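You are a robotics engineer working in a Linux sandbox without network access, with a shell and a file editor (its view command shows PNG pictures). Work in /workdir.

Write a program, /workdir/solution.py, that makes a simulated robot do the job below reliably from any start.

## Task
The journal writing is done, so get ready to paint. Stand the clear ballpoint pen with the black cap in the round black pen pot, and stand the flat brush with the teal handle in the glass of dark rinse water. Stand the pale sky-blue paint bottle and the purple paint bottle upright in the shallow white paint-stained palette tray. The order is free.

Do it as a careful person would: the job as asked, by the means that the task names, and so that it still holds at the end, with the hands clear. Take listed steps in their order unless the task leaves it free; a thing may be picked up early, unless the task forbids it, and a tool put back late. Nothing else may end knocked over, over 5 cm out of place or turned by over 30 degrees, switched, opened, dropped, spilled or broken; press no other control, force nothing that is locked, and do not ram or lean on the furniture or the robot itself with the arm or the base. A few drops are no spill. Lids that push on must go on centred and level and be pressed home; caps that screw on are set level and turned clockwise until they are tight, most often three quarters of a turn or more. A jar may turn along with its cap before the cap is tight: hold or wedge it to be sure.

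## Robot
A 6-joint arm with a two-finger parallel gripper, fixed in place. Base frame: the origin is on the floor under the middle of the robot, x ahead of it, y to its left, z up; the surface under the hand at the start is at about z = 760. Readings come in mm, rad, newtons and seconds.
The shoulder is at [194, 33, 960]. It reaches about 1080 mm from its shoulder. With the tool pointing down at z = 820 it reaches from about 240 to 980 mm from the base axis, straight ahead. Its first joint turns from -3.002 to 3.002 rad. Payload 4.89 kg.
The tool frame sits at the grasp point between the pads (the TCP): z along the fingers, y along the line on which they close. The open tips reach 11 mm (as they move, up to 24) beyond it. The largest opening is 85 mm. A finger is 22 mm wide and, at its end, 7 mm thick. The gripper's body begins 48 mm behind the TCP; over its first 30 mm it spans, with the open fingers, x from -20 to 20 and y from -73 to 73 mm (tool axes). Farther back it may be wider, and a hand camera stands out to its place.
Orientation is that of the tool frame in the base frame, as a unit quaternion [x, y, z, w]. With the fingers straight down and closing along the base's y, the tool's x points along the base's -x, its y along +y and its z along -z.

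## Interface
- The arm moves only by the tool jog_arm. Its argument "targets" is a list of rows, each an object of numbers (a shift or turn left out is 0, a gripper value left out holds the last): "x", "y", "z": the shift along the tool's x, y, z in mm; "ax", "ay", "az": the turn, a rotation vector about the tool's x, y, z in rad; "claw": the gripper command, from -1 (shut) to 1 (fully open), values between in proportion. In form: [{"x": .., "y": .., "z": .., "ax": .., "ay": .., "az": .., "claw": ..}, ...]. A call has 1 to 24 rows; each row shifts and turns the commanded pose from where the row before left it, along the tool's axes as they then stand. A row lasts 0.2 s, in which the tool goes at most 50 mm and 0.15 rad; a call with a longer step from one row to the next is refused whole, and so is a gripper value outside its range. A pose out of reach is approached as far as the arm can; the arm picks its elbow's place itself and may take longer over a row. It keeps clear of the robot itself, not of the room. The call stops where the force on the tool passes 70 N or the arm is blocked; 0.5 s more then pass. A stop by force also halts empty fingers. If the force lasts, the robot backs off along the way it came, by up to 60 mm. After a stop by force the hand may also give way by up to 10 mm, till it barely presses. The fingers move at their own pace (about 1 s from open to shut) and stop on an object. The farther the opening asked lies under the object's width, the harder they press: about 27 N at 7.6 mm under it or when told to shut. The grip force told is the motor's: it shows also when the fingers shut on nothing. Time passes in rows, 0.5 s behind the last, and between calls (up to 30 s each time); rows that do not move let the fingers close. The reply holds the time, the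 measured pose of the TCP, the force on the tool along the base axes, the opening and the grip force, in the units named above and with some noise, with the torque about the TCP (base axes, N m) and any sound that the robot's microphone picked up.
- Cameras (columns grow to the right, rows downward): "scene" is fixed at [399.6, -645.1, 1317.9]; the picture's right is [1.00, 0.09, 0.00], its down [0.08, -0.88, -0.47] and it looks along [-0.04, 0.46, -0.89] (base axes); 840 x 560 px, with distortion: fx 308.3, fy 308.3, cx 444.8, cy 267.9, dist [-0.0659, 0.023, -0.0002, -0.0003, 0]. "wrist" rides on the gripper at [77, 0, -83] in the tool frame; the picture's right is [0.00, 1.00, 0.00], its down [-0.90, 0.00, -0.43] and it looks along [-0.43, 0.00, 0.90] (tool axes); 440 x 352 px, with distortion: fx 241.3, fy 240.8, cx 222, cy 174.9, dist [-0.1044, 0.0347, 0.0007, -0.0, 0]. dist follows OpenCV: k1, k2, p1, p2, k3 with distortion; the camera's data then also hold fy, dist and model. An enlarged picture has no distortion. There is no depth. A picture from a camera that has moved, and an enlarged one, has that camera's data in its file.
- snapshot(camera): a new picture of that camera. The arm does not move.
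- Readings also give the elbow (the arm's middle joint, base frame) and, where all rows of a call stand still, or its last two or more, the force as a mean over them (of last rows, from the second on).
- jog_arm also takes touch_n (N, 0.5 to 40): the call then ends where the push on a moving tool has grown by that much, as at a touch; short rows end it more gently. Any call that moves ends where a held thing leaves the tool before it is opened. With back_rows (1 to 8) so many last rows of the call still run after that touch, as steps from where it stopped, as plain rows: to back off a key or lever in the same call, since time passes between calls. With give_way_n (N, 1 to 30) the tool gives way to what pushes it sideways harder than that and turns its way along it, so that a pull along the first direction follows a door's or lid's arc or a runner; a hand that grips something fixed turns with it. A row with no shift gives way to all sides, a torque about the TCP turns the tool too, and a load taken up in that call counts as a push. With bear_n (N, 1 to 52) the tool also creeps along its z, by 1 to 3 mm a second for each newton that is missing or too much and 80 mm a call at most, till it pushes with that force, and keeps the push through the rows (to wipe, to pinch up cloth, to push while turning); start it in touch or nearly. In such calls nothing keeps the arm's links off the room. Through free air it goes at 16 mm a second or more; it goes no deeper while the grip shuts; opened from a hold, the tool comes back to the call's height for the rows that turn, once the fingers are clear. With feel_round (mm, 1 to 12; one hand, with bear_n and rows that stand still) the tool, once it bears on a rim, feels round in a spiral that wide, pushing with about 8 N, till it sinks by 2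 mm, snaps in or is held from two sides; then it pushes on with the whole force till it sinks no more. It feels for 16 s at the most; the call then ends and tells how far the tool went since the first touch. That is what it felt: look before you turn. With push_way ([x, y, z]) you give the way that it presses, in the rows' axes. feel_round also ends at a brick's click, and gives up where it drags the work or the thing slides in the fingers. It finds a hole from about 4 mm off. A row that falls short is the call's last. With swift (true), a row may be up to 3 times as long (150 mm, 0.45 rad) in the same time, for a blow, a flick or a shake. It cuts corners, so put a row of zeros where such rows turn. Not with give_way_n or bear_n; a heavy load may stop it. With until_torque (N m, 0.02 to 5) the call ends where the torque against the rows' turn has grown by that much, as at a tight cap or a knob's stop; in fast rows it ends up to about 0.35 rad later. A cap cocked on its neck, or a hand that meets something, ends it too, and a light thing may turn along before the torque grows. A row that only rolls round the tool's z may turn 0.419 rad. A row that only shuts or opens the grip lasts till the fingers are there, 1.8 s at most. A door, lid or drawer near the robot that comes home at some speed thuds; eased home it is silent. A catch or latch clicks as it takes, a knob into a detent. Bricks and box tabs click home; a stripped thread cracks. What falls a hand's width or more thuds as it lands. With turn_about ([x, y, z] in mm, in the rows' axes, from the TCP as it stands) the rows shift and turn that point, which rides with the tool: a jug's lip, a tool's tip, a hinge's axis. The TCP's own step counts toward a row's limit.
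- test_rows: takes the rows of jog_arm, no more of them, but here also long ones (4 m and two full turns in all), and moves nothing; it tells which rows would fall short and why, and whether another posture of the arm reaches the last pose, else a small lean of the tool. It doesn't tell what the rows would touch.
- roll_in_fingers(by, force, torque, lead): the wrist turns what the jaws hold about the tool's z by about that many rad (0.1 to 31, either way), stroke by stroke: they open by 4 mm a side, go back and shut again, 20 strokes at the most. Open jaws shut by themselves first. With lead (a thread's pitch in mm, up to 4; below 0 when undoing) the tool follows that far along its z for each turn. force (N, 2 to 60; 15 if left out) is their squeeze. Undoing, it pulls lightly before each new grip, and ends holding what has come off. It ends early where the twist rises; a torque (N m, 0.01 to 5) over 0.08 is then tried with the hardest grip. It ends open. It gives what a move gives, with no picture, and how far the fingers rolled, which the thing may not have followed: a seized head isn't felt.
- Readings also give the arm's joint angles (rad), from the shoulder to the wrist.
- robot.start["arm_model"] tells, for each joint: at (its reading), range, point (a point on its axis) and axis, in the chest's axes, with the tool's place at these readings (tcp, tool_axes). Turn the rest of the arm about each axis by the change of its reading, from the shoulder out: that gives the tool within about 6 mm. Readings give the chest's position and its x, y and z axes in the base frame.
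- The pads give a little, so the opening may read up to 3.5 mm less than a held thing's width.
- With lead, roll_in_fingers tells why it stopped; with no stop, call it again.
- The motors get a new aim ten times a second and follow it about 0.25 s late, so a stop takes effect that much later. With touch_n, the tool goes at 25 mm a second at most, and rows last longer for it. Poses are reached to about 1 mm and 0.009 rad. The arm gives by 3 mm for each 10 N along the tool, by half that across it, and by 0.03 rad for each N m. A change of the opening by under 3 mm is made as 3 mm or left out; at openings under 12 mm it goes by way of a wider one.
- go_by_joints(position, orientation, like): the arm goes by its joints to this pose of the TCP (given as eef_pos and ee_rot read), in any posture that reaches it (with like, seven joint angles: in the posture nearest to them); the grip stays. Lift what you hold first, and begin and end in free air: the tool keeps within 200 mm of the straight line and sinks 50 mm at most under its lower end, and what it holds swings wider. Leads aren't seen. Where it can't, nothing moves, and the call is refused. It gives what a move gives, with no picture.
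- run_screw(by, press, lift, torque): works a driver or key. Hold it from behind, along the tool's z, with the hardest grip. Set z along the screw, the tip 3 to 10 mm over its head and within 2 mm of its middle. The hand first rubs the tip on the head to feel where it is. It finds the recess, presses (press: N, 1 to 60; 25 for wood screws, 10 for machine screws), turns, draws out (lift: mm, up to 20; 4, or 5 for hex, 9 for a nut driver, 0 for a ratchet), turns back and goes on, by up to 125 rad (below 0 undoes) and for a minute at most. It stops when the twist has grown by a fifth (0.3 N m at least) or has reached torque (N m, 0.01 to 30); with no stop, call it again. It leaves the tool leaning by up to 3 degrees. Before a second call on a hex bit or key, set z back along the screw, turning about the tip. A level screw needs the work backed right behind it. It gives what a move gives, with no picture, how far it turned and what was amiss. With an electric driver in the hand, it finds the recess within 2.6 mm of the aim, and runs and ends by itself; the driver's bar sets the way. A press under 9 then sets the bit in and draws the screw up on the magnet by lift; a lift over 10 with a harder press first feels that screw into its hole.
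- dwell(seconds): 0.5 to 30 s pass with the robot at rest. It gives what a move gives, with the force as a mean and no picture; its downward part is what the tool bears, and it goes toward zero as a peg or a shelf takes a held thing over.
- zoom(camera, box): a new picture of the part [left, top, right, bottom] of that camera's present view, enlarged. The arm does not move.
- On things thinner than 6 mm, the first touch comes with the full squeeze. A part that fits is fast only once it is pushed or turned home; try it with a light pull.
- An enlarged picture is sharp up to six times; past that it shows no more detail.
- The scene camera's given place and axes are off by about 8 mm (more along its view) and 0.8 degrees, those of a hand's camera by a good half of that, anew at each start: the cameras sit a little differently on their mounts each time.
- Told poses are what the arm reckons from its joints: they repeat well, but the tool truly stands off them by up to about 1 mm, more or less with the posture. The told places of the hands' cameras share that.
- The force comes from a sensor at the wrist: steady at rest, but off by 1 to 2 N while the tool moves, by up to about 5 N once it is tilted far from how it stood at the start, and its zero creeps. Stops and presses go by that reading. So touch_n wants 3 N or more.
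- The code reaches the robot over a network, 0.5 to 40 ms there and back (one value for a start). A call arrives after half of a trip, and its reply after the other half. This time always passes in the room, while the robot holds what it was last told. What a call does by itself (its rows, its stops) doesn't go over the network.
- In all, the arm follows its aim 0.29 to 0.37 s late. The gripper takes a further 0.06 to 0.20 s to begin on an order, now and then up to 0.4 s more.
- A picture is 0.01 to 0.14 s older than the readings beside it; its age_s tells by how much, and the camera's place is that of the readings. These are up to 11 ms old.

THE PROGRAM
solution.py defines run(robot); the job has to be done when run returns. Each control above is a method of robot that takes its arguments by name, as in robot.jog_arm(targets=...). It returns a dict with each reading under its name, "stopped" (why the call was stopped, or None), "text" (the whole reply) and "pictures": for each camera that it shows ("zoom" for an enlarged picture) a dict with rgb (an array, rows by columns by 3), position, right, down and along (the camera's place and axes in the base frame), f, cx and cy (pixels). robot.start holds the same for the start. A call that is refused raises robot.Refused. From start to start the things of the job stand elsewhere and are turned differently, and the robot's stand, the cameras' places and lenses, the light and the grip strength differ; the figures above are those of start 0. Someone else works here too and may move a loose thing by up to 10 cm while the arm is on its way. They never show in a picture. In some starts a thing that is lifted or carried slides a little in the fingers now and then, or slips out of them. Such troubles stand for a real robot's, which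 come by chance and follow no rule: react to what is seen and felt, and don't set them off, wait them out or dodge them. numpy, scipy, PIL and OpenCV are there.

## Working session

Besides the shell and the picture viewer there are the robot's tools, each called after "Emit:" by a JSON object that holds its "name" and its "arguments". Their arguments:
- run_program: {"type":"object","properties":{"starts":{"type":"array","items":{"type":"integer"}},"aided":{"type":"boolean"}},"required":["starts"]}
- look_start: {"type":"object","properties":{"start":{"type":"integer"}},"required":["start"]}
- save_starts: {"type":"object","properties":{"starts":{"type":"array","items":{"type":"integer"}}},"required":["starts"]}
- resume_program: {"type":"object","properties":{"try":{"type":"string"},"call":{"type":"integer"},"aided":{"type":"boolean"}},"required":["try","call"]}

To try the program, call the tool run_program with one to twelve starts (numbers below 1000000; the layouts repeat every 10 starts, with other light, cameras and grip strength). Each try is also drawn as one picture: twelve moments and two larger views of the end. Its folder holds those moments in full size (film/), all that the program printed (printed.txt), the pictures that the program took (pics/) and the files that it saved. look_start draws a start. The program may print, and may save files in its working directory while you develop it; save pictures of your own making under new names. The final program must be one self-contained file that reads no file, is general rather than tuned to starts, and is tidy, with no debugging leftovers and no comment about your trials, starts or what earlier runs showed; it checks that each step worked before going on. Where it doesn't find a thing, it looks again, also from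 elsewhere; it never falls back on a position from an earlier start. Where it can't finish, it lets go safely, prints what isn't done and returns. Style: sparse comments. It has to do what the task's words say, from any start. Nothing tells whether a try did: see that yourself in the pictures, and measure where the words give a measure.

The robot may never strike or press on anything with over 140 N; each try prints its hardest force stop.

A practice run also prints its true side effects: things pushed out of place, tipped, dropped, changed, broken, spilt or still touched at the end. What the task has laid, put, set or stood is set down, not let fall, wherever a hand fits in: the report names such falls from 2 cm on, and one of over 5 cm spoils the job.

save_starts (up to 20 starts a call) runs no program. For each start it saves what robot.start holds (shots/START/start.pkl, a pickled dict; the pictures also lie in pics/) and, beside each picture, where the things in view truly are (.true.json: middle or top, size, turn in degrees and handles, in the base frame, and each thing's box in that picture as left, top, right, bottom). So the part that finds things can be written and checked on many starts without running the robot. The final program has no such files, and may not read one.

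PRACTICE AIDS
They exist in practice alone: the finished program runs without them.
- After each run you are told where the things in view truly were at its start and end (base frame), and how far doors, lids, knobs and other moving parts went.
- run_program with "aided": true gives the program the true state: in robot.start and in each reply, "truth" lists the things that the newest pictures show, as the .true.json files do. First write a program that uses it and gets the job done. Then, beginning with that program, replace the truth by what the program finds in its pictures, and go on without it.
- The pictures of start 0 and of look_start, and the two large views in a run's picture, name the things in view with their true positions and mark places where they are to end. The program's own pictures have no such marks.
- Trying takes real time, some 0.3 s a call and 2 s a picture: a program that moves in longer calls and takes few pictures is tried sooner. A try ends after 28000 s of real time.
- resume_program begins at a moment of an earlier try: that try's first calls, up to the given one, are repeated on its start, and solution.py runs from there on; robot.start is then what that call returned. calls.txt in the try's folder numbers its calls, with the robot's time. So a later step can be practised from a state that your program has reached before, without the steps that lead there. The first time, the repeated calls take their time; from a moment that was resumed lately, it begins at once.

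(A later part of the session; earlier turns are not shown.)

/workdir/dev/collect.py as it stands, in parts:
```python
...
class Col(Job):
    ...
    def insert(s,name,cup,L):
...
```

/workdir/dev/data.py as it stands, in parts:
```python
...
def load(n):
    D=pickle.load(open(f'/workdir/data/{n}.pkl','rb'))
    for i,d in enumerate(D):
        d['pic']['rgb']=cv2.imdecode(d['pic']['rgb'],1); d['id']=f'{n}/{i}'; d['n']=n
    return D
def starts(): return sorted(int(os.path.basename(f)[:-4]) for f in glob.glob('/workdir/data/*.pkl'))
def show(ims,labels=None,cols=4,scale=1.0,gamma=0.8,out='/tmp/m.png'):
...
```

View /tmp/m.png

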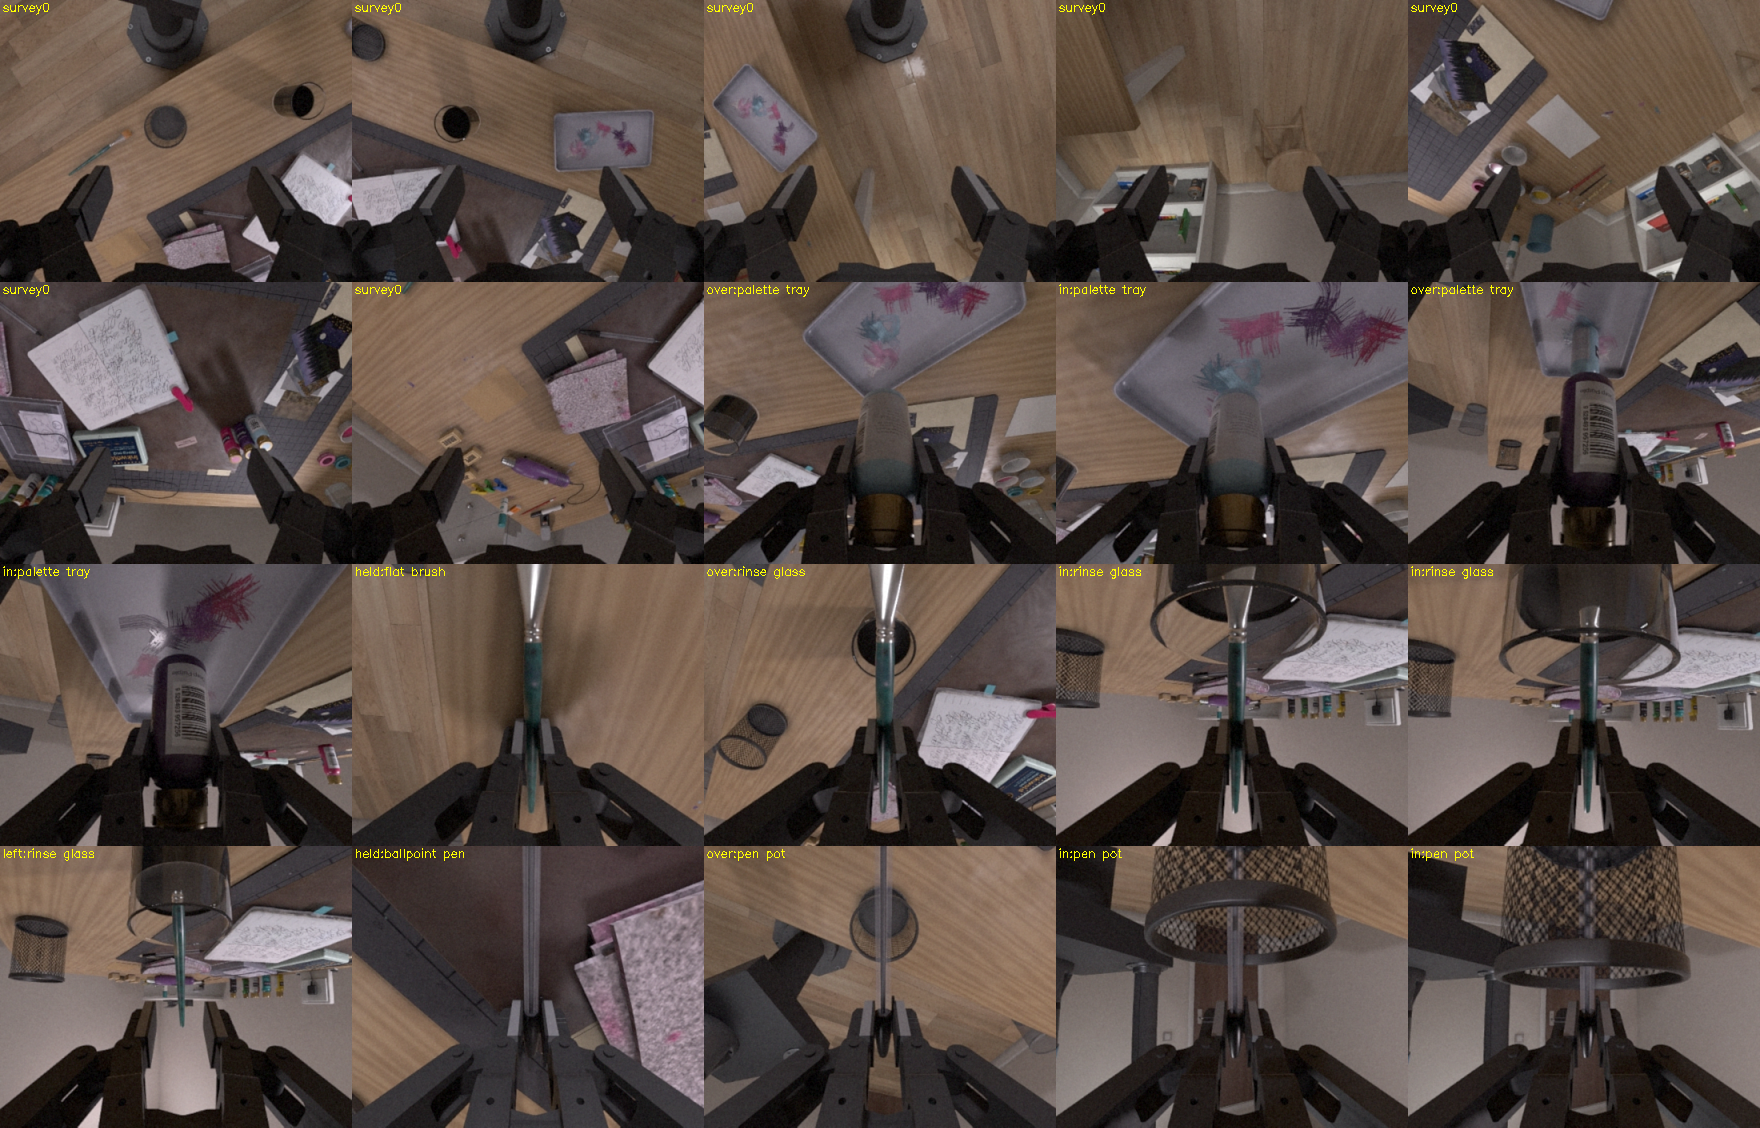

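```bash
cd /workdir; ls dev data shots | head -80; cat dev/kin.py dev/arm.py
```

```text
data:
100.pkl
102.pkl
104.pkl
106.pkl
108.pkl
111.pkl
113.pkl
115.pkl
117.pkl
119.pkl
123.pkl
132.pkl

dev:
__pycache__
aided.py
arm.py
collect.py
data.py
kin.py
mast.pkl
mont.py
simple.py

shots:
0
1
10
11
12
13
14
15
16
17
18
19
2
3
4
5
6
7
8
9
import numpy as np
from scipy.spatial.transform import Rotation as Rot

UP = np.array([0.0, 0.0, 1.0])


def unit(v):
    v = np.asarray(v, float)
    return v / np.maximum(np.linalg.norm(v, axis=-1, keepdims=True), 1e-9)


def wrap(a):
    return (a + np.pi) % (2 * np.pi) - np.pi


def heading(a):
    return np.array([np.cos(a), np.sin(a), 0.0])


def tool_axes(yaw, tilt=0.0, roll=0.0):
    """Fingers down, hand camera opposite to yaw; a positive tilt swings the fingers toward yaw."""
    angles = np.stack(np.broadcast_arrays(yaw, np.pi - np.asarray(tilt), roll), -1)
    return Rot.from_euler('ZYX', angles).as_matrix()


class Chain:
    """Closed-form inverse kinematics, elbow up."""

    def __init__(self, start):
        model = start['arm_model']
        used = [i for i, axis in enumerate(model['axis']) if np.any(axis)]
        pts = np.array(model['point'])[used]
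        n = np.array(model['axis'])[used[1]]
        flat = lambda v: np.linalg.norm(v - (v @ n) * n)
        self.base = pts[0] + start['chest position']
        self.limits = np.array(model['range'])[used]
        self.upper, self.fore = flat(pts[2] - pts[1]), flat(pts[3] - pts[2])
        self.offset = (pts[4] - pts[0]) @ n
        self.link = abs((pts[5] - pts[4]) @ np.array(model['axis'])[used[4]])
        self.hand = (np.array(model['tcp']) - pts[4]) @ np.array(model['axis'])[used[5]]

    def solve(self, p, R):
        """Joint angles, the least room to a limit (rad), and points of the wrist, for arrays of poses."""
        tx, tz = R[..., 0], R[..., 2]
        dot = lambda a, b: np.sum(a * b, -1)
        c = p - self.hand * tz - self.base
        rho = np.maximum(np.hypot(c[..., 0], c[..., 1]), 1.0)
        q1 = np.arctan2(c[..., 1], c[..., 0]) - np.arcsin(np.minimum(self.offset / rho, 1))
        out = np.stack([np.cos(q1), np.sin(q1), 0 * q1], -1)
        n = np.cross(UP, out)
        q5 = np.arccos(np.clip(dot(tz, n), -1, 1))
        pitch = np.arctan2(-dot(tz, out), -tz[..., 2])
        w = out * np.cos(pitch)[..., None] - UP * np.sin(pitch)[..., None]
        knee = c - self.link * w
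        r, h = dot(knee, out), knee[..., 2]
        bend = (r * r + h * h - self.upper ** 2 - self.fore ** 2) / (2 * self.upper * self.fore)
        q3 = np.arccos(np.clip(bend, -1, 1))
        q2 = np.arctan2(r, h) - np.arctan2(self.fore * np.sin(q3), self.upper + self.fore * np.cos(q3))
        q6 = np.arctan2(dot(tx, np.cross(w, tz)), -dot(tx, w))
        q = np.stack([q1, q2, q3, q2 + q3 - pitch, q5, q6], -1)
        room = np.minimum(q - self.limits[:, 0], self.limits[:, 1] - q).min(-1)
        room = np.minimum.reduce([room, q3 - 0.25, np.sin(q5) - 0.3, (r - 130) / 300, (rho - self.offset - 70) / 300])
        return q, room, np.stack([c, knee, knee - self.offset * n], -2) + self.base
from kin import *

DESK = 760.0
FULL_OPEN = 85.0
TIP_REACH = 24.0


class Trouble(Exception):
    pass


def hand_balls(width):
    """The hand as balls: rows of x, y, z and radius in tool axes; the first eight are the fingers."""
    h = width / 2
    tips = [(x, s * (h + 5), z, 6.5) for x in (-5, 5) for s in (-1, 1) for z in (17, 2)]
    links = [(x, s * y, z, r) for s in (-1, 1) for x, y, z, r in (
        (6, h + 12, -18, 11), (-6, h + 12, -18, 11), (0, 0.6 * h + 30, -45, 17),
        (0, 0.25 * h + 47, -75, 18), (0, 16, -72, 23))]
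    rest = [(0, 0, -125, 42), (0, 0, -180, 42), (82, 0, -100, 24), (-44, 0, -100, 24)]
    return np.array(tips + links + rest, float)


def clearance(points, radii, posts):
    """Least gap between balls (..., n, 3) and upright posts given as (x, y, radius, top)."""
    if not len(posts):
        return np.full(points.shape[:-2], 1e3)
    posts = np.asarray(posts, float)
    side = np.linalg.norm(points[..., None, :2] - posts[:, :2], axis=-1) - posts[:, 2]
    over = points[..., None, 2] - posts[:, 3]
    gap = np.hypot(np.maximum(side, 0), np.maximum(over, 0)) + np.minimum(np.maximum(side, over), 0)
    return (gap - radii[:, None]).min((-1, -2))


def angles_of(R):
    """Yaw, tilt and roll of tool_axes."""
    yaw, pitch, roll = Rot.from_matrix(R @ tool_axes(0.0).T).as_euler('ZYX')
    return np.array([yaw, -pitch, -roll])


def row_between(p0, R0, p1, R1):
    step = np.r_[R0.T @ (p1 - p0), Rot.from_matrix(R0.T @ R1).as_rotvec()]
    return dict(zip(('x', 'y', 'z', 'ax', 'ay', 'az'), step.tolist()))


class Arm:
    def __init__(self, robot):
        self.robot = robot
        self.chain = Chain(robot.start)
        self.reply = robot.start
        self.p, self.R = self.measured()
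        self.hook = None

    def measured(self):
        return np.array(self.reply['eef_pos'], float), Rot.from_quat(self.reply['ee_rot']).as_matrix()

    @property
    def width(self):
        return self.reply['width']

    def follow(self, poses, width=None, **options):
        """Runs through the poses, one per row; returns why it stopped early, if it did."""
        for first in range(0, len(poses), 24):
            rows = []
            for p, R in poses[first:first + 24]:
                rows.append(row_between(self.p, self.R, p, R))
                if width is not None:
                    rows[-1]['claw'] = float(np.clip(2 * width / FULL_OPEN - 1, -1, 1))
                self.p, self.R = p, R
            self.reply = self.robot.jog_arm(targets=rows, **options)
            if self.hook:
                self.hook(self)
            p, R = self.measured()
            off = np.linalg.norm(p - self.p) > 6 or Rot.from_matrix(R.T @ self.R).magnitude() > 0.05
            if self.reply['stopped'] or off:
                self.p, self.R = p, R
                return self.reply['stopped'] or 'fell short'
        return None

    @staticmethod
    def line(p0, a0, p1, a1, step=45.0):
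        turn = np.linalg.norm(a1 - a0) + 0.3 * min(abs(a1[0] - a0[0]), abs(a1[2] - a0[2]))
        n = int(np.ceil(max(np.linalg.norm(p1 - p0) / step, turn / min(0.14, step / 200), 1)))
        s = np.arange(1, n + 1)[:, None] / n
        return list(zip(p0 + s * (p1 - p0), tool_axes(*(a0 + s * (a1 - a0)).T)))

    def shift(self, to, step=40.0, **options):
        a = angles_of(self.R)
        return self.follow(self.line(self.p, a, np.asarray(to, float), a, step), **options)

    def grip(self, width):
        self.follow([(self.p, self.R)], width=width)

    def allows(self, poses):
        """Whether the arm can run through the poses in its posture without meeting the robot's body."""
        p, R = map(np.array, zip((self.p, self.R), *poses))
        q, room, _ = self.chain.solve(p, R)
        if room[1:].min() < min(room[0], 0) - 0.02 or np.abs(np.diff(q, axis=0)).max() > 0.6:
            return False
        if np.abs(q[:, 0]).max() < 1.5 and q[:, 1].min() > 0:
            return True
        picks = np.unique(np.linspace(0, len(poses), 25).round().astype(int))
        rows = [row_between(p[i], R[i], p[j], R[j]) for i, j in zip(picks, picks[1:])]
        return 'would fall short' not in self.robot.test_rows(targets=rows)

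    def route(self, p, R, height, step=45.0, then=()):
        """Poses that lead to a pose by way of the given height, turning whichever way the wrist allows."""
        a0, a1 = angles_of(self.R), angles_of(R)
        top0, top1 = (np.array([v[0], v[1], max(v[2], height)]) for v in (self.p, p))
        cut = unit((top1 - top0) * [1, 1, 0]) * min(70, np.linalg.norm(top1 - top0) / 3)
        turn = wrap(a1[0] - a0[0])
        onward = [pose for A, B in zip([p, *then], then) for pose in self.line(A, a1, B, a1)]
        for slant, via in ((0, ()), (1, ()), (0, (0.5,)), (1, (0.25, 0.5, 0.75))):
            for way in (turn, turn - np.sign(turn) * 2 * np.pi):
                a1[0] = a0[0] + way
                middle = [(self.easy_reach(top0 + s * (top1 - top0)), np.array([a0[0] + s * way, 0, 0])) for s in via]
                stops = [(self.p, a0), (top0 + slant * cut, a0), *middle, (top1 - slant * cut, a1), (p, a1)]
                poses = [pose for A, B in zip(stops, stops[1:]) if np.abs(np.r_[A[0] - B[0], A[1] - B[1]]).max() > 1e-3
                         for pose in self.line(*A, *B, step)] or [(p, R)]
                if self.allows(poses + onward):
                    return poses
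        return None

    def travel(self, p, R, height, step=45.0, **options):
        poses = self.route(p, R, height, step)
        if poses is None:
            raise Trouble('no way for the arm')
        return self.follow(poses, **options)

    def easy_reach(self, p):
        out = (p - self.chain.base) * [1, 1, 0]
        return p + unit(out) * (np.clip(np.linalg.norm(out), 450, 700) - np.linalg.norm(out))

    def rate(self, points, R, width, posts):
        """For candidate moves, points (n, stops, 3) at axes R (n, 3, 3): joint room, gap and joint travel."""
        R = np.broadcast_to(R[:, None], points.shape + (3,))
        q, room, wrist = self.chain.solve(points, R)
        balls = hand_balls(width)
        centres = np.concatenate([points[..., None, :] + np.einsum('...ij,kj->...ki', R, balls[:, :3]), wrist], -2)
        radii = np.r_[balls[:, 3], [65] * 3]
        gap = clearance(centres, radii, posts)
        gap = np.minimum(gap, (centres[..., -7:, 2] - radii[-7:]).min(-1) - (DESK + 45))
        room = np.where(np.ptp(q[..., 5], axis=1) > 2, -1, room.min(1))
        now = self.chain.solve(self.p, self.R)[0]
        strain = 0.1 * np.abs(q[:, 0] - now).max(-1) + 12 * np.maximum(np.abs(q[..., 0]).max(1) - 1.8, 0) + 3 * np.maximum(-q[..., 1].min(1) - 0.25, 0)
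        return room, gap.min(1), strain
```

```bash
cd /workdir; cat dev/aided.py dev/collect.py dev/data.py dev/mont.py solution.py
```

```text
from arm import *
import itertools, json
def grid(*axes):
    return np.array(list(itertools.product(*axes)), float).T

class Job:
    def __init__(s, robot):
        s.f=open('log.txt','w'); s.robot=robot; s.arm=Arm(robot); s.arm.hook=s.hook; s.T={}; s.held=None; s.last={}
        s.robot_truth(robot.start)
    def robot_truth(s,r):
        for t in r['truth']:
            n=t['name']
            if n=='paint bottle':
                c=np.array(t['centre']); B=[k for k in ('blue','purple','pink') if k in s.T]
                same=[k for k in B if k==s.held and np.linalg.norm(c-s.arm.p)<70]
                near=[k for k in B if np.linalg.norm(s.T[k]['c']-c)<15]
                if near: n=near[0]
                elif len(B)<2: n=('blue','purple')[len(B)]
                else:
                    order=[x for x in r['truth'] if x['name']=='paint bottle']
                    i=order.index(t); n=('blue','purple','pink')[i]
            if n=='palette tray' and 'top' not in t: continue
            if n in ('blue','purple','pink','ballpoint pen','pen cap','pen pot','rinse glass','flat brush','palette tray'):
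                s.T[n]=dict(c=np.array(t.get('centre',t.get('top'))),yaw=np.radians(t['yaw']),tilt=t.get('tilt'))
    def hook(s,arm):
        s.robot_truth(arm.reply); p,R=arm.measured()
        msg=''
        for n,t in s.T.items():
            if n==s.held or (n=='pen cap' and s.held=='ballpoint pen'):
                msg+=f" [{n} in tool {np.round(R.T@(t['c']-p)).astype(int).tolist()} tilt {t['tilt']}]"
            elif n in s.last and np.linalg.norm(s.last[n]-t['c'])>1.5: msg+=f" MOVED {n} {s.last[n].tolist()}->{t['c'].tolist()} tilt {t['tilt']} yaw {np.degrees(t['yaw']):.0f}"
            s.last[n]=t['c']
        print(f"{arm.reply['t']:.1f} p={np.round(p).astype(int).tolist()} w={arm.width} F={arm.reply['contact_force']} {(arm.reply['stopped'] or '').replace('the force on the tool changed by as much as was asked','TOUCH').split('; the commanded')[0]}{msg} {arm.reply.get('sound','')}",file=s.f,flush=True)
    def say(s,*a): print(*a,file=s.f,flush=True)
    def posts(s,skip):
        P=[]
        for n,r,top in (('blue',17.5,862),('purple',17.5,862),('pink',17.5,862),('pen pot',40,858),('rinse glass',39,840)):
            if n in s.T and n not in skip: P.append((*s.T[n]['c'][:2],r,top))
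        return P
    def best(s,pts,R,width,posts,cost,want=8,height=940):
        room,gap,far=s.arm.rate(pts,R,width,posts)
        score=np.minimum(gap,want)/want*3+np.minimum(room,0.3)*6-far-cost
        score[room<0.02]=-1e3
        for i in np.argsort(-score)[:30]:
            if s.arm.route(pts[i,0],R[i],height,then=list(pts[i,1:])): break
        s.say('  best',np.degrees(angles_of(R[i])).round(),'room',room[i].round(2),'gap',gap[i].round(1))
        return i
    def bottle(s,name,side):
        arm=s.arm; print('==',name,file=s.f)
        for _ in range(3):
            c=s.T[name]['c'].copy()
            yaw,tilt=grid(np.radians(np.arange(0,360,5)),np.radians([0,10,20,30,40]))
            R=tool_axes(yaw,tilt); g=np.array([c[0],c[1],763+60.])
            pts=np.stack([g-90*R[:,:,2],g-45*R[:,:,2],g+0*R[:,:,2],g+[0,0,60]+0*R[:,:,2]],1)
            i=s.best(pts,R,50,s.posts([name]),np.abs(tilt-0.3),want=6)
            arm.travel(pts[i,0],R[i],920,width=52)
            s.robot.snapshot(camera='wrist')
            if np.linalg.norm(s.T[name]['c']-c)>3: continue
            arm.shift(g,20)
            s.robot.snapshot(camera='wrist')
            if np.linalg.norm(s.T[name]['c']-c)>3: arm.shift(pts[i,0]); continue
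            break
        arm.grip(0); s.held=name
        s.robot.snapshot(camera='wrist')
        arm.shift(g+[0,0,60],15); t0=tilt[i]
        for _ in range(3):
            tr=s.T['palette tray']; c=tr['c'].copy(); g=c+side*38*heading(tr['yaw'])+[0,0,60]
            yaw=np.radians(np.arange(0,360,10)); R=tool_axes(yaw,t0)
            pts=np.stack([g+[0,0,110]+0*R[:,:,2],g+0*R[:,:,2],g-70*R[:,:,2]],1)
            i=s.best(pts,R,55,s.posts([name]),0,want=25)
            out=unit((arm.p-arm.chain.base)*[1,1,0])
            if _==0: arm.shift(arm.p+[0,0,50]-0*out,20)
            arm.travel(pts[i,0],R[i],930,step=30)
            s.robot.snapshot(camera='wrist')
            if np.linalg.norm(s.T['palette tray']['c']-c)<3: break
        arm.shift(g+[0,0,25],25)
        arm.shift(g-[0,0,10],2.5,touch_n=4)
        s.robot.snapshot(camera='wrist')
        s.held=None; arm.grip(55)
        arm.shift(arm.p-70*arm.R[:,2],20)
    def stick(s,name,cup,L,half,lean):
        arm=s.arm; print('==',name,file=s.f)
        def axis():
            t=s.T[name]
            if name=='flat brush': return t['c'],heading(t['yaw'])
            return t['c'],unit((t['c']-s.T['pen cap']['c'])*[1,1,0])
        for _ in range(3):
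            c,u=axis(); tip=c+half*u; hold=tip-L*u
            dy,beta=grid(np.radians([0,-4,4,-8,8]),np.radians([20,10,0,30]))
            R=tool_axes(np.arctan2(-u[1],-u[0])+dy,-beta)
            low=24*np.cos(beta)+11*np.sin(beta)
            z0=c[2]-5
            g=hold-R[:,:,2]*((low-5)/np.cos(beta))[:,None]
            g=hold-R[:,:,2]*20; g[:,2]=z0+low
            pts=np.stack([g+[0,0,100],g+[0,0,40],g],1)
            i=s.best(pts,R,32,s.posts([]),np.abs(beta-0.35)+3*np.abs(dy),want=12)
            arm.travel(pts[i,0],R[i],940,width=85)
            s.robot.snapshot(camera='wrist')
            if np.linalg.norm(s.T[name]['c']-c)>3: continue
            arm.shift(g[i]+[0,0,10],25,width=32)
            s.robot.snapshot(camera='wrist')
            if np.linalg.norm(s.T[name]['c']-c)>3: arm.shift(pts[i,0]); continue
            break
        s.say('  expect z',g[i][2])
        arm.shift(g[i]-[0,0,6],1.5,touch_n=4)
        arm.shift(arm.p+[0,0,2.5],2.5)
        arm.grip(0); s.held=name
        s.robot.snapshot(camera='wrist')
        p,Rm=arm.measured(); tip_t=Rm.T@(tip-p); tip_t[1]=0; b=beta[i]
        arm.shift(arm.p+[0,0,40],15)
        s.robot.snapshot(camera='wrist')
        rim,floor={'pen pot':(858,767),'rinse glass':(840,769)}[cup]
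        for _ in range(3):
            c=s.T[cup]['c'].copy()
            yaw=np.radians(np.arange(0,360,10)); R=tool_axes(yaw,np.pi/2-b-lean)
            h=np.stack([np.cos(yaw),np.sin(yaw),0*yaw],1)
            a=np.array([c[0],c[1],rim+25.])-R@tip_t
            e=np.array([c[0],c[1],floor])-h*(rim-floor)*np.tan(lean)/2-R@tip_t
            pts=np.stack([a,a-[0,0,25],e,e-60*R[:,:,2]],1)
            i=s.best(pts,R,32,s.posts([]),0,want=15)
            arm.travel(a[i],R[i],980,step=30)
            s.robot.snapshot(camera='wrist')
            if np.linalg.norm(s.T[cup]['c']-c)<3: break
        arm.shift(a[i]-[0,0,25],15)
        arm.shift(e[i]+[0,0,15],15)
        s.robot.snapshot(camera='wrist')
        s.say('  expect z',e[i][2])
        arm.shift(e[i]-[0,0,8],1.5,touch_n=3)
        arm.shift(arm.p+[0,0,1.5],2.5)
        s.robot.snapshot(camera='wrist')
        s.held=None; arm.grip(32)
        arm.shift(arm.p-60*arm.R[:,2],20)
        s.robot.snapshot(camera='wrist')
        s.say('  rest',s.T[name],s.T[cup])
def run(robot):
    j=Job(robot)
    r=robot.snapshot(camera='wrist')
    b=j.T['blue']['c']; az=np.arctan2(b[1],b[0]-60)
    j.arm.travel(np.array([60,0,1050])+700*heading(az),tool_axes(az),1000)
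    j.robot_truth(robot.snapshot(camera='wrist'))
    j.bottle('blue',1); j.bottle('purple',-1)
    j.stick('flat brush','rinse glass',120,100,np.radians(30))
    j.stick('ballpoint pen','pen pot',132,72,np.radians(29))
    j.arm.shift(j.arm.p+[0,0,80])
    robot.dwell(seconds=2)
from aided import *
import pickle, os, cv2
class Col(Job):
    def robot_truth(s,r):
        bs=[t for t in r['truth'] if t['name']=='paint bottle']
        lids={t['name'].split()[0]:np.array(t['centre']) for t in r['truth'] if t['name'].endswith('flip lid')}
        left=[]; used=set()
        for t in bs:
            c=np.array(t['centre']); n=None
            for k in ('blue','purple','pink'):
                if k in s.T and np.linalg.norm(s.T[k]['c']-c)<6 and k not in used: n=k
            if n: used.add(n); s.T[n]=dict(c=c,yaw=np.radians(t['yaw']),tilt=t['tilt'])
            else: left.append(t)
        for t in left:
            c=np.array(t['centre']); n=None
            if 'blue' not in s.T: n='blue'
            elif 'purple' not in s.T: n='purple'
            elif 'pink' not in s.T and np.linalg.norm(c-s.T['purple']['c'])<40 and s.moving is None: n='pink'
            elif s.moving in ('blue','purple') and s.moving not in used and (bs.index(t)<2): n=s.moving
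            if n: used.add(n); s.T[n]=dict(c=c,yaw=np.radians(t['yaw']),tilt=t['tilt'])
        for k,c in lids.items():
            if k in s.T: s.T[k]['lid']=c
        for t in r['truth']:
            n=t['name']
            if n=='palette tray' and 'top' not in t: continue
            if n in ('ballpoint pen','pen cap','pen pot','rinse glass','flat brush','palette tray'):
                s.T[n]=dict(c=np.array(t.get('centre',t.get('top'))),yaw=np.radians(t['yaw']),tilt=t.get('tilt'))
    moving=None
    def shot(s,tag,box=None,cam='wrist'):
        r=s.robot.snapshot(camera=cam) if box is None else s.robot.zoom(camera=cam,box=box)
        s.robot_truth(r); pic=list(r['pictures'].values())[0]
        s.data.append(dict(tag=tag,pic=pic,pose=s.arm.measured(),width=s.arm.width,held=s.held,T={k:dict(v) for k,v in s.T.items()},zoom=box))
    def survey(s,tag):
        inner=[(az,483,1120,-15) for az in (-75,-25,25)]; outer=[(az,720,1080,10) for az in (40,0,-40,-80)]
        for az,r,z,tilt in inner+outer:
            az=np.radians(az)
            s.arm.travel(np.array([60,0,z])+r*heading(az),tool_axes(az,np.radians(tilt)),1050,width=85)
            s.shot(tag)
    def look(s,name,tag,h,jit=35,tilts=(-15,-5,5)):
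        c=s.T[name]['c']; rng=s.rng
        for k in range(40):
            az=np.arctan2(c[1],c[0]-60); yaw=az+rng.uniform(-1,1)*(2.6 if k<20 else .5); tilt=np.radians(rng.choice(tilts)+(15 if k>25 else 0))
            R=tool_axes(yaw,tilt); d=R@unit([-0.25,0,1]); aim=c+[*rng.uniform(-jit,jit,2),0]
            p=aim+d*h/d[2]-R@[77,0,-83]
            poses=s.arm.chain.solve(p,R)[1]>0.05 and s.arm.route(p,R,990)
            if poses: break
        else: return
        s.arm.follow(poses,width=None if s.held else 85); s.shot(tag+':'+name); s.shot(tag+'z:'+name,[90,10,350,218])
    def looks(s,tag,names):
        for n in names:
            if s.T[n]['c'][2]>750: s.look(n,tag,s.rng.uniform(240,300))
    def take_bottle(s,name):
        arm=s.arm; c=s.T[name]['c'].copy(); s.moving=name
        yaw,tilt=grid(np.radians(np.arange(0,360,5)),np.radians([0,10,20,30,40]))
        R=tool_axes(yaw,tilt); g=np.array([c[0],c[1],763+60.])
        pts=np.stack([g-90*R[:,:,2],g-45*R[:,:,2],g+0*R[:,:,2],g+[0,0,60]+0*R[:,:,2]],1)
        i=s.best(pts,R,50,s.posts([name]),np.abs(tilt-0.2),want=6)
        arm.travel(pts[i,0],R[i],960,width=52); s.shot('pre:'+name); arm.shift(g,20); s.shot('at:'+name); arm.grip(0); s.held=name; s.shot('held:'+name)
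        arm.shift(g+[0,0,60],15); return tilt[i]
    def take_stick(s,name):
        arm=s.arm; c=s.T[name]['c']; s.moving=name
        u=heading(s.T[name]['yaw']) if name=='flat brush' else unit((c-s.T['pen cap']['c'])*[1,1,0])
        hold=c+(-20 if name=='flat brush' else -58)*u
        for dy in (0,.1,-.1,.2,-.2):
            R=tool_axes(np.arctan2(-u[1],-u[0])+dy); g=hold*[1,1,0]+[0,0,c[2]-5+24]
            poses=arm.route(g+[0,0,90],R,960,then=[g])
            if poses: break
        else: return False
        arm.follow(poses,width=85); s.shot('pre:'+name); arm.shift(g+[0,0,12],25,width=32); s.shot('at:'+name)
        arm.shift(g-[0,0,6],1.5,touch_n=4); arm.shift(arm.p+[0,0,.7],2.5); arm.grip(0); s.held=name; s.shot('held:'+name)
        arm.shift(arm.p+[0,0,40],15); return True
    def spot(s):
        b=s.T0['purple']['c']; pen=s.T0['ballpoint pen']['c']
        A=[b,pen,s.T0['palette tray']['c'],s.T0['rinse glass']['c'],s.T0['pen pot']['c'],pen]
        while True:
            w=s.rng.dirichlet([.5]*6); c=w@np.array(A)
            if all(np.linalg.norm((c-s.T[k]['c'])[:2])>115 for k in ('pen pot','rinse glass','pink','blue','purple') if k in s.T and k!=s.held) and 330<np.hypot(c[0]-60,c[1])<780: return c*[1,1,0]
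    def drop(s,tilt,z):
        for _ in range(30):
            c=s.spot()+[0,0,z]; R=tool_axes(np.arctan2(c[1],c[0])+s.rng.uniform(-2.5,2.5),tilt)
            poses=s.arm.route(c,R,950,30)
            if poses: break
        s.arm.follow(poses); s.held=None; s.arm.grip(85); s.arm.shift(s.arm.p+[0,0,70]); s.shot('after')
    def insert(s,name,cup,L):
        arm=s.arm; rim,floor={'pen pot':(858,767),'rinse glass':(840,769)}[cup]; c=s.T[cup]['c'].copy(); lean=np.radians(31); tip_t=np.array([L,0,19.5])
        yaw=np.radians(np.arange(0,360,10)); R=tool_axes(yaw,np.pi/2-lean); h=np.stack([np.cos(yaw),np.sin(yaw),0*yaw],1)
        a=np.array([c[0],c[1],rim+25.])-R@tip_t; e=np.array([c[0],c[1],floor])-h*(rim-floor)*np.tan(lean)/2-R@tip_t
        pts=np.stack([a,a-[0,0,25],e,e-60*R[:,:,2]],1)
        i=s.best(pts,R,32,s.posts([]),0.5*np.random.rand(36),want=15,height=960)
        arm.travel(np.array([c[0],c[1],rim+150.])+10*h[i],tool_axes(yaw[i],0.15),960,step=30); s.shot('over:'+cup)
        arm.travel(a[i],R[i],900,step=30); arm.shift(a[i]-[0,0,25],15); arm.shift(e[i]+[0,0,15],15); s.shot('in:'+cup)
        arm.shift(e[i]-[0,0,8],1.5,touch_n=3); s.say('touch',arm.p[2]-e[i][2]); arm.shift(arm.p+[0,0,1.5],2.5); s.shot('in:'+cup)
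        s.held=None; arm.grip(32); arm.shift(arm.p-60*arm.R[:,2],20); s.shot('left:'+cup)
    def place(s,name,t0,side):
        arm=s.arm; tr=s.T['palette tray']; g=tr['c']+side*38*heading(tr['yaw'])+[0,0,60]
        yaw=np.radians(np.arange(0,360,10)); R=tool_axes(yaw,t0)
        pts=np.stack([g+[0,0,110]+0*R[:,:,2],g+0*R[:,:,2],g-70*R[:,:,2]],1)
        i=s.best(pts,R,55,s.posts([name]),0.5*np.random.rand(36),want=25)
        arm.travel(pts[i,0]+[0,0,30],R[i],950,step=30); s.shot('over:palette tray'); arm.shift(g+[0,0,25],25); s.shot('in:palette tray')
        arm.shift(g-[0,0,10],2.5,touch_n=4); s.held=None; arm.grip(55); arm.shift(arm.p-70*arm.R[:,2],20); s.shot('left:'+name)
def run(robot):
    name=os.path.basename(os.getcwd()); n=int(name.split('start')[1])
    s=Col(robot); s.data=[]; s.rng=np.random.default_rng(n)
    ALL=['blue','palette tray','rinse glass','flat brush','pen pot','ballpoint pen']
    try:
        s.survey('survey0'); s.T0={k:dict(v) for k,v in s.T.items()}
        s.looks('look',ALL)
        mode=n//10%2
        for b,side in (('blue',1),('purple',-1)):
            t=s.take_bottle(b)
            if mode: s.drop(t+s.rng.uniform(.6,.9),880)
            else: s.place(b,t,side)
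            s.look(b,'look1',280)
        for st,cup,L in (('flat brush','rinse glass',120),('ballpoint pen','pen pot',130)):
            if s.take_stick(st):
                if mode: s.drop(0,860)
                else: s.insert(st,cup,L)
        s.survey('survey1')
        s.looks('look1',['blue','purple','flat brush','ballpoint pen']*2 if mode else ['palette tray','rinse glass','pen pot']*2)
    finally:
        for d in s.data: d['pic']['rgb']=cv2.imencode('.png',d['pic']['rgb'])[1]
        pickle.dump(s.data,open(f'/workdir/data/{n}.pkl','wb'))
import pickle,glob,cv2,numpy as np,os
def load(n):
    D=pickle.load(open(f'/workdir/data/{n}.pkl','rb'))
    for i,d in enumerate(D):
        d['pic']['rgb']=cv2.imdecode(d['pic']['rgb'],1); d['id']=f'{n}/{i}'; d['n']=n
    return D
def starts(): return sorted(int(os.path.basename(f)[:-4]) for f in glob.glob('/workdir/data/*.pkl'))
def show(ims,labels=None,cols=4,scale=1.0,gamma=0.8,out='/tmp/m.png'):
    ims=[cv2.resize(i,None,fx=scale,fy=scale,interpolation=cv2.INTER_AREA if scale<1 else cv2.INTER_CUBIC) for i in ims]
    h=max(i.shape[0] for i in ims); w=max(i.shape[1] for i in ims)
    W=np.zeros((h*((len(ims)+cols-1)//cols),w*cols,3),'u1')
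    for k,i in enumerate(ims):
        if i.ndim==2: i=np.dstack([i]*3)
        i=np.ascontiguousarray((255*(np.clip(i,0,255)/255.)**gamma).astype('u1')[...,::-1])
        if labels: cv2.putText(i,str(labels[k]),(2,11),0,0.4,(0,255,255),1)
        W[k//cols*h:k//cols*h+i.shape[0],k%cols*w:k%cols*w+i.shape[1]]=i
    cv2.imwrite(out,W)
import sys
from PIL import Image, ImageDraw
def mont(files,out,cols=3,scale=1.0,gain=1.0):
    ims=[Image.open(f).convert('RGB') for f in files]
    w=max(i.width for i in ims); h=max(i.height for i in ims)
    w=int(w*scale);h=int(h*scale)
    W=Image.new('RGB',(w*cols,h*((len(ims)+cols-1)//cols)))
    for k,(i,f) in enumerate(zip(ims,files)):
        i=i.resize((int(i.width*scale),int(i.height*scale)),Image.LANCZOS)
        if gain!=1: i=i.point(lambda v:min(255,int(v*gain)))
        ImageDraw.Draw(i).text((3,3),f.split('/')[-1][:-4],fill=(255,255,0))
        W.paste(i,((k%cols)*w,(k//cols)*h))
    W.save(out)
if __name__=='__main__':
    mont(sys.argv[4:],'/tmp/m.png',int(sys.argv[1]),float(sys.argv[2]),float(sys.argv[3]))
import sys; sys.path.insert(0,'/workdir/dev')
from collect import run
```

```bash
cd /workdir/dev; cat > /tmp/a.py <<'E'
import sys; sys.path.insert(0,'/workdir/dev')
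from data import *
D=load(int(sys.argv[1]))
S=[d for d in D if any(d['tag'].startswith(t) for t in sys.argv[2].split(','))]
show([d['pic']['rgb'] for d in S],[d['id']+' '+d['tag'] for d in S],int(sys.argv[3]) if len(sys.argv)>3 else 4, float(sys.argv[4]) if len(sys.argv)>4 else 1)
E
python3 /tmp/a.py 100 survey0,look: 4; python3 -c "
from data import *
D=load(100)
print([d['tag'] for d in D]); print({k:v for k,v in D[0]['pic'].items() if k!='rgb'}); print({k:v for k,v in D[8]['pic'].items() if k!='rgb'})"
```

```text
['survey0', 'survey0', 'survey0', 'survey0', 'survey0', 'survey0', 'survey0', 'look:blue', 'lookz:blue', 'look:palette tray', 'lookz:palette tray', 'look:rinse glass', 'lookz:rinse glass', 'look:flat brush', 'lookz:flat brush', 'look:pen pot', 'lookz:pen pot', 'look:ballpoint pen', 'lookz:ballpoint pen', 'pre:blue', 'at:blue', 'held:blue', 'over:palette tray', 'in:palette tray', 'left:blue', 'look1:blue', 'look1z:blue', 'pre:purple', 'at:purple', 'held:purple', 'over:palette tray', 'in:palette tray', 'left:purple', 'look1:purple', 'look1z:purple', 'pre:flat brush', 'at:flat brush', 'held:flat brush', 'over:rinse glass', 'in:rinse glass', 'in:rinse glass', 'left:rinse glass', 'pre:ballpoint pen', 'at:ballpoint pen', 'held:ballpoint pen', 'over:pen pot', 'in:pen pot', 'in:pen pot', 'left:pen pot', 'survey1', 'survey1', 'survey1', 'survey1', 'survey1', 'survey1', 'survey1', 'look1:palette tray', 'look1z:palette tray', 'look1:rinse glass', 'look1z:rinse glass', 'look1:pen pot', 'look1z:pen pot', 'look1:palette tray', 'look1z:palette tray', 'look1:rinse glass', 'look1z:rinse glass', 'look1:pen pot', 'look1z:pen pot']
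{'position': array([ 171. , -416.1, 1219.4]), 'right': array([0.9671, 0.2544, 0.0013]), 'down': array([ 0.25  , -0.9514,  0.1796]), 'along': array([ 0.0469, -0.1734, -0.9838]), 'f': 241.3, 'cx': 222.0, 'cy': 174.9, 'fy': 240.8, 'dist': array([-0.1044,  0.0347,  0.0007, -0.    ,  0.    ]), 'model': 'radial', 'age_s': 0.115}
{'position': array([ 865.4, -460.9, 1096.5]), 'right': array([ 0.4091, -0.9125, -0.0039]), 'down': array([-0.8973, -0.4031,  0.1798]), 'along': array([-0.1656, -0.07  , -0.9837]), 'f': 381.5, 'cx': 223.5, 'cy': 280.1, 'age_s': 0.126}
```

View /tmp/m.png

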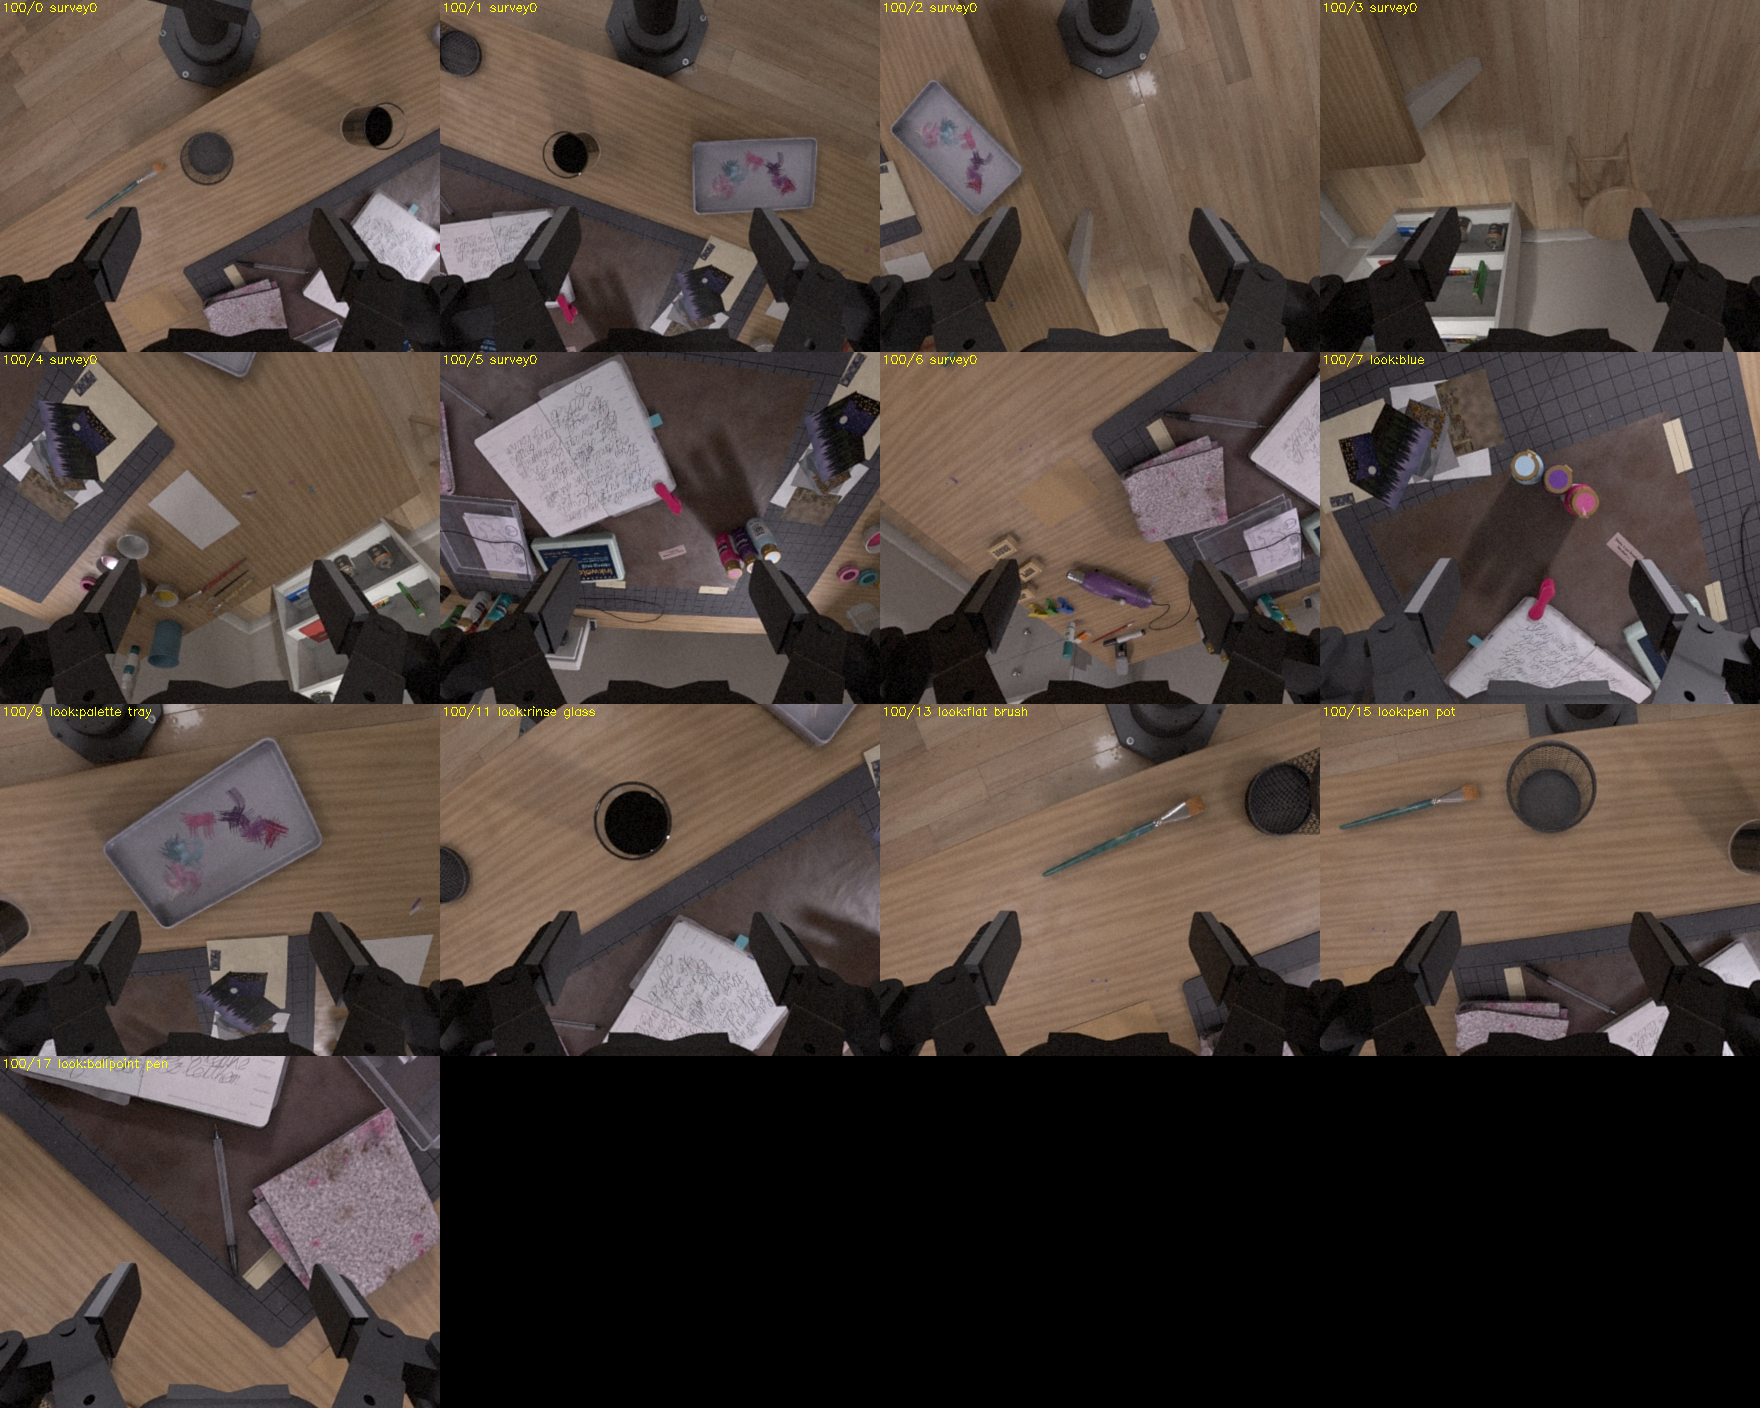

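```bash
cd /workdir/dev; cat > /tmp/b.py <<'E'
import sys; sys.path.insert(0,'/workdir/dev')
from data import *
S=[]
for n in starts():
    S+=[d for d in load(n) if d['tag'] in sys.argv[1].split(',')]
show([d['pic']['rgb'] for d in S],[d['id']+' '+d['tag'] for d in S],int(sys.argv[2]) if len(sys.argv)>2 else 4, float(sys.argv[3]) if len(sys.argv)>3 else 1)
E
python3 /tmp/b.py "lookz:ballpoint pen,lookz:blue" 6 0.7
```

```text
(no output)
```

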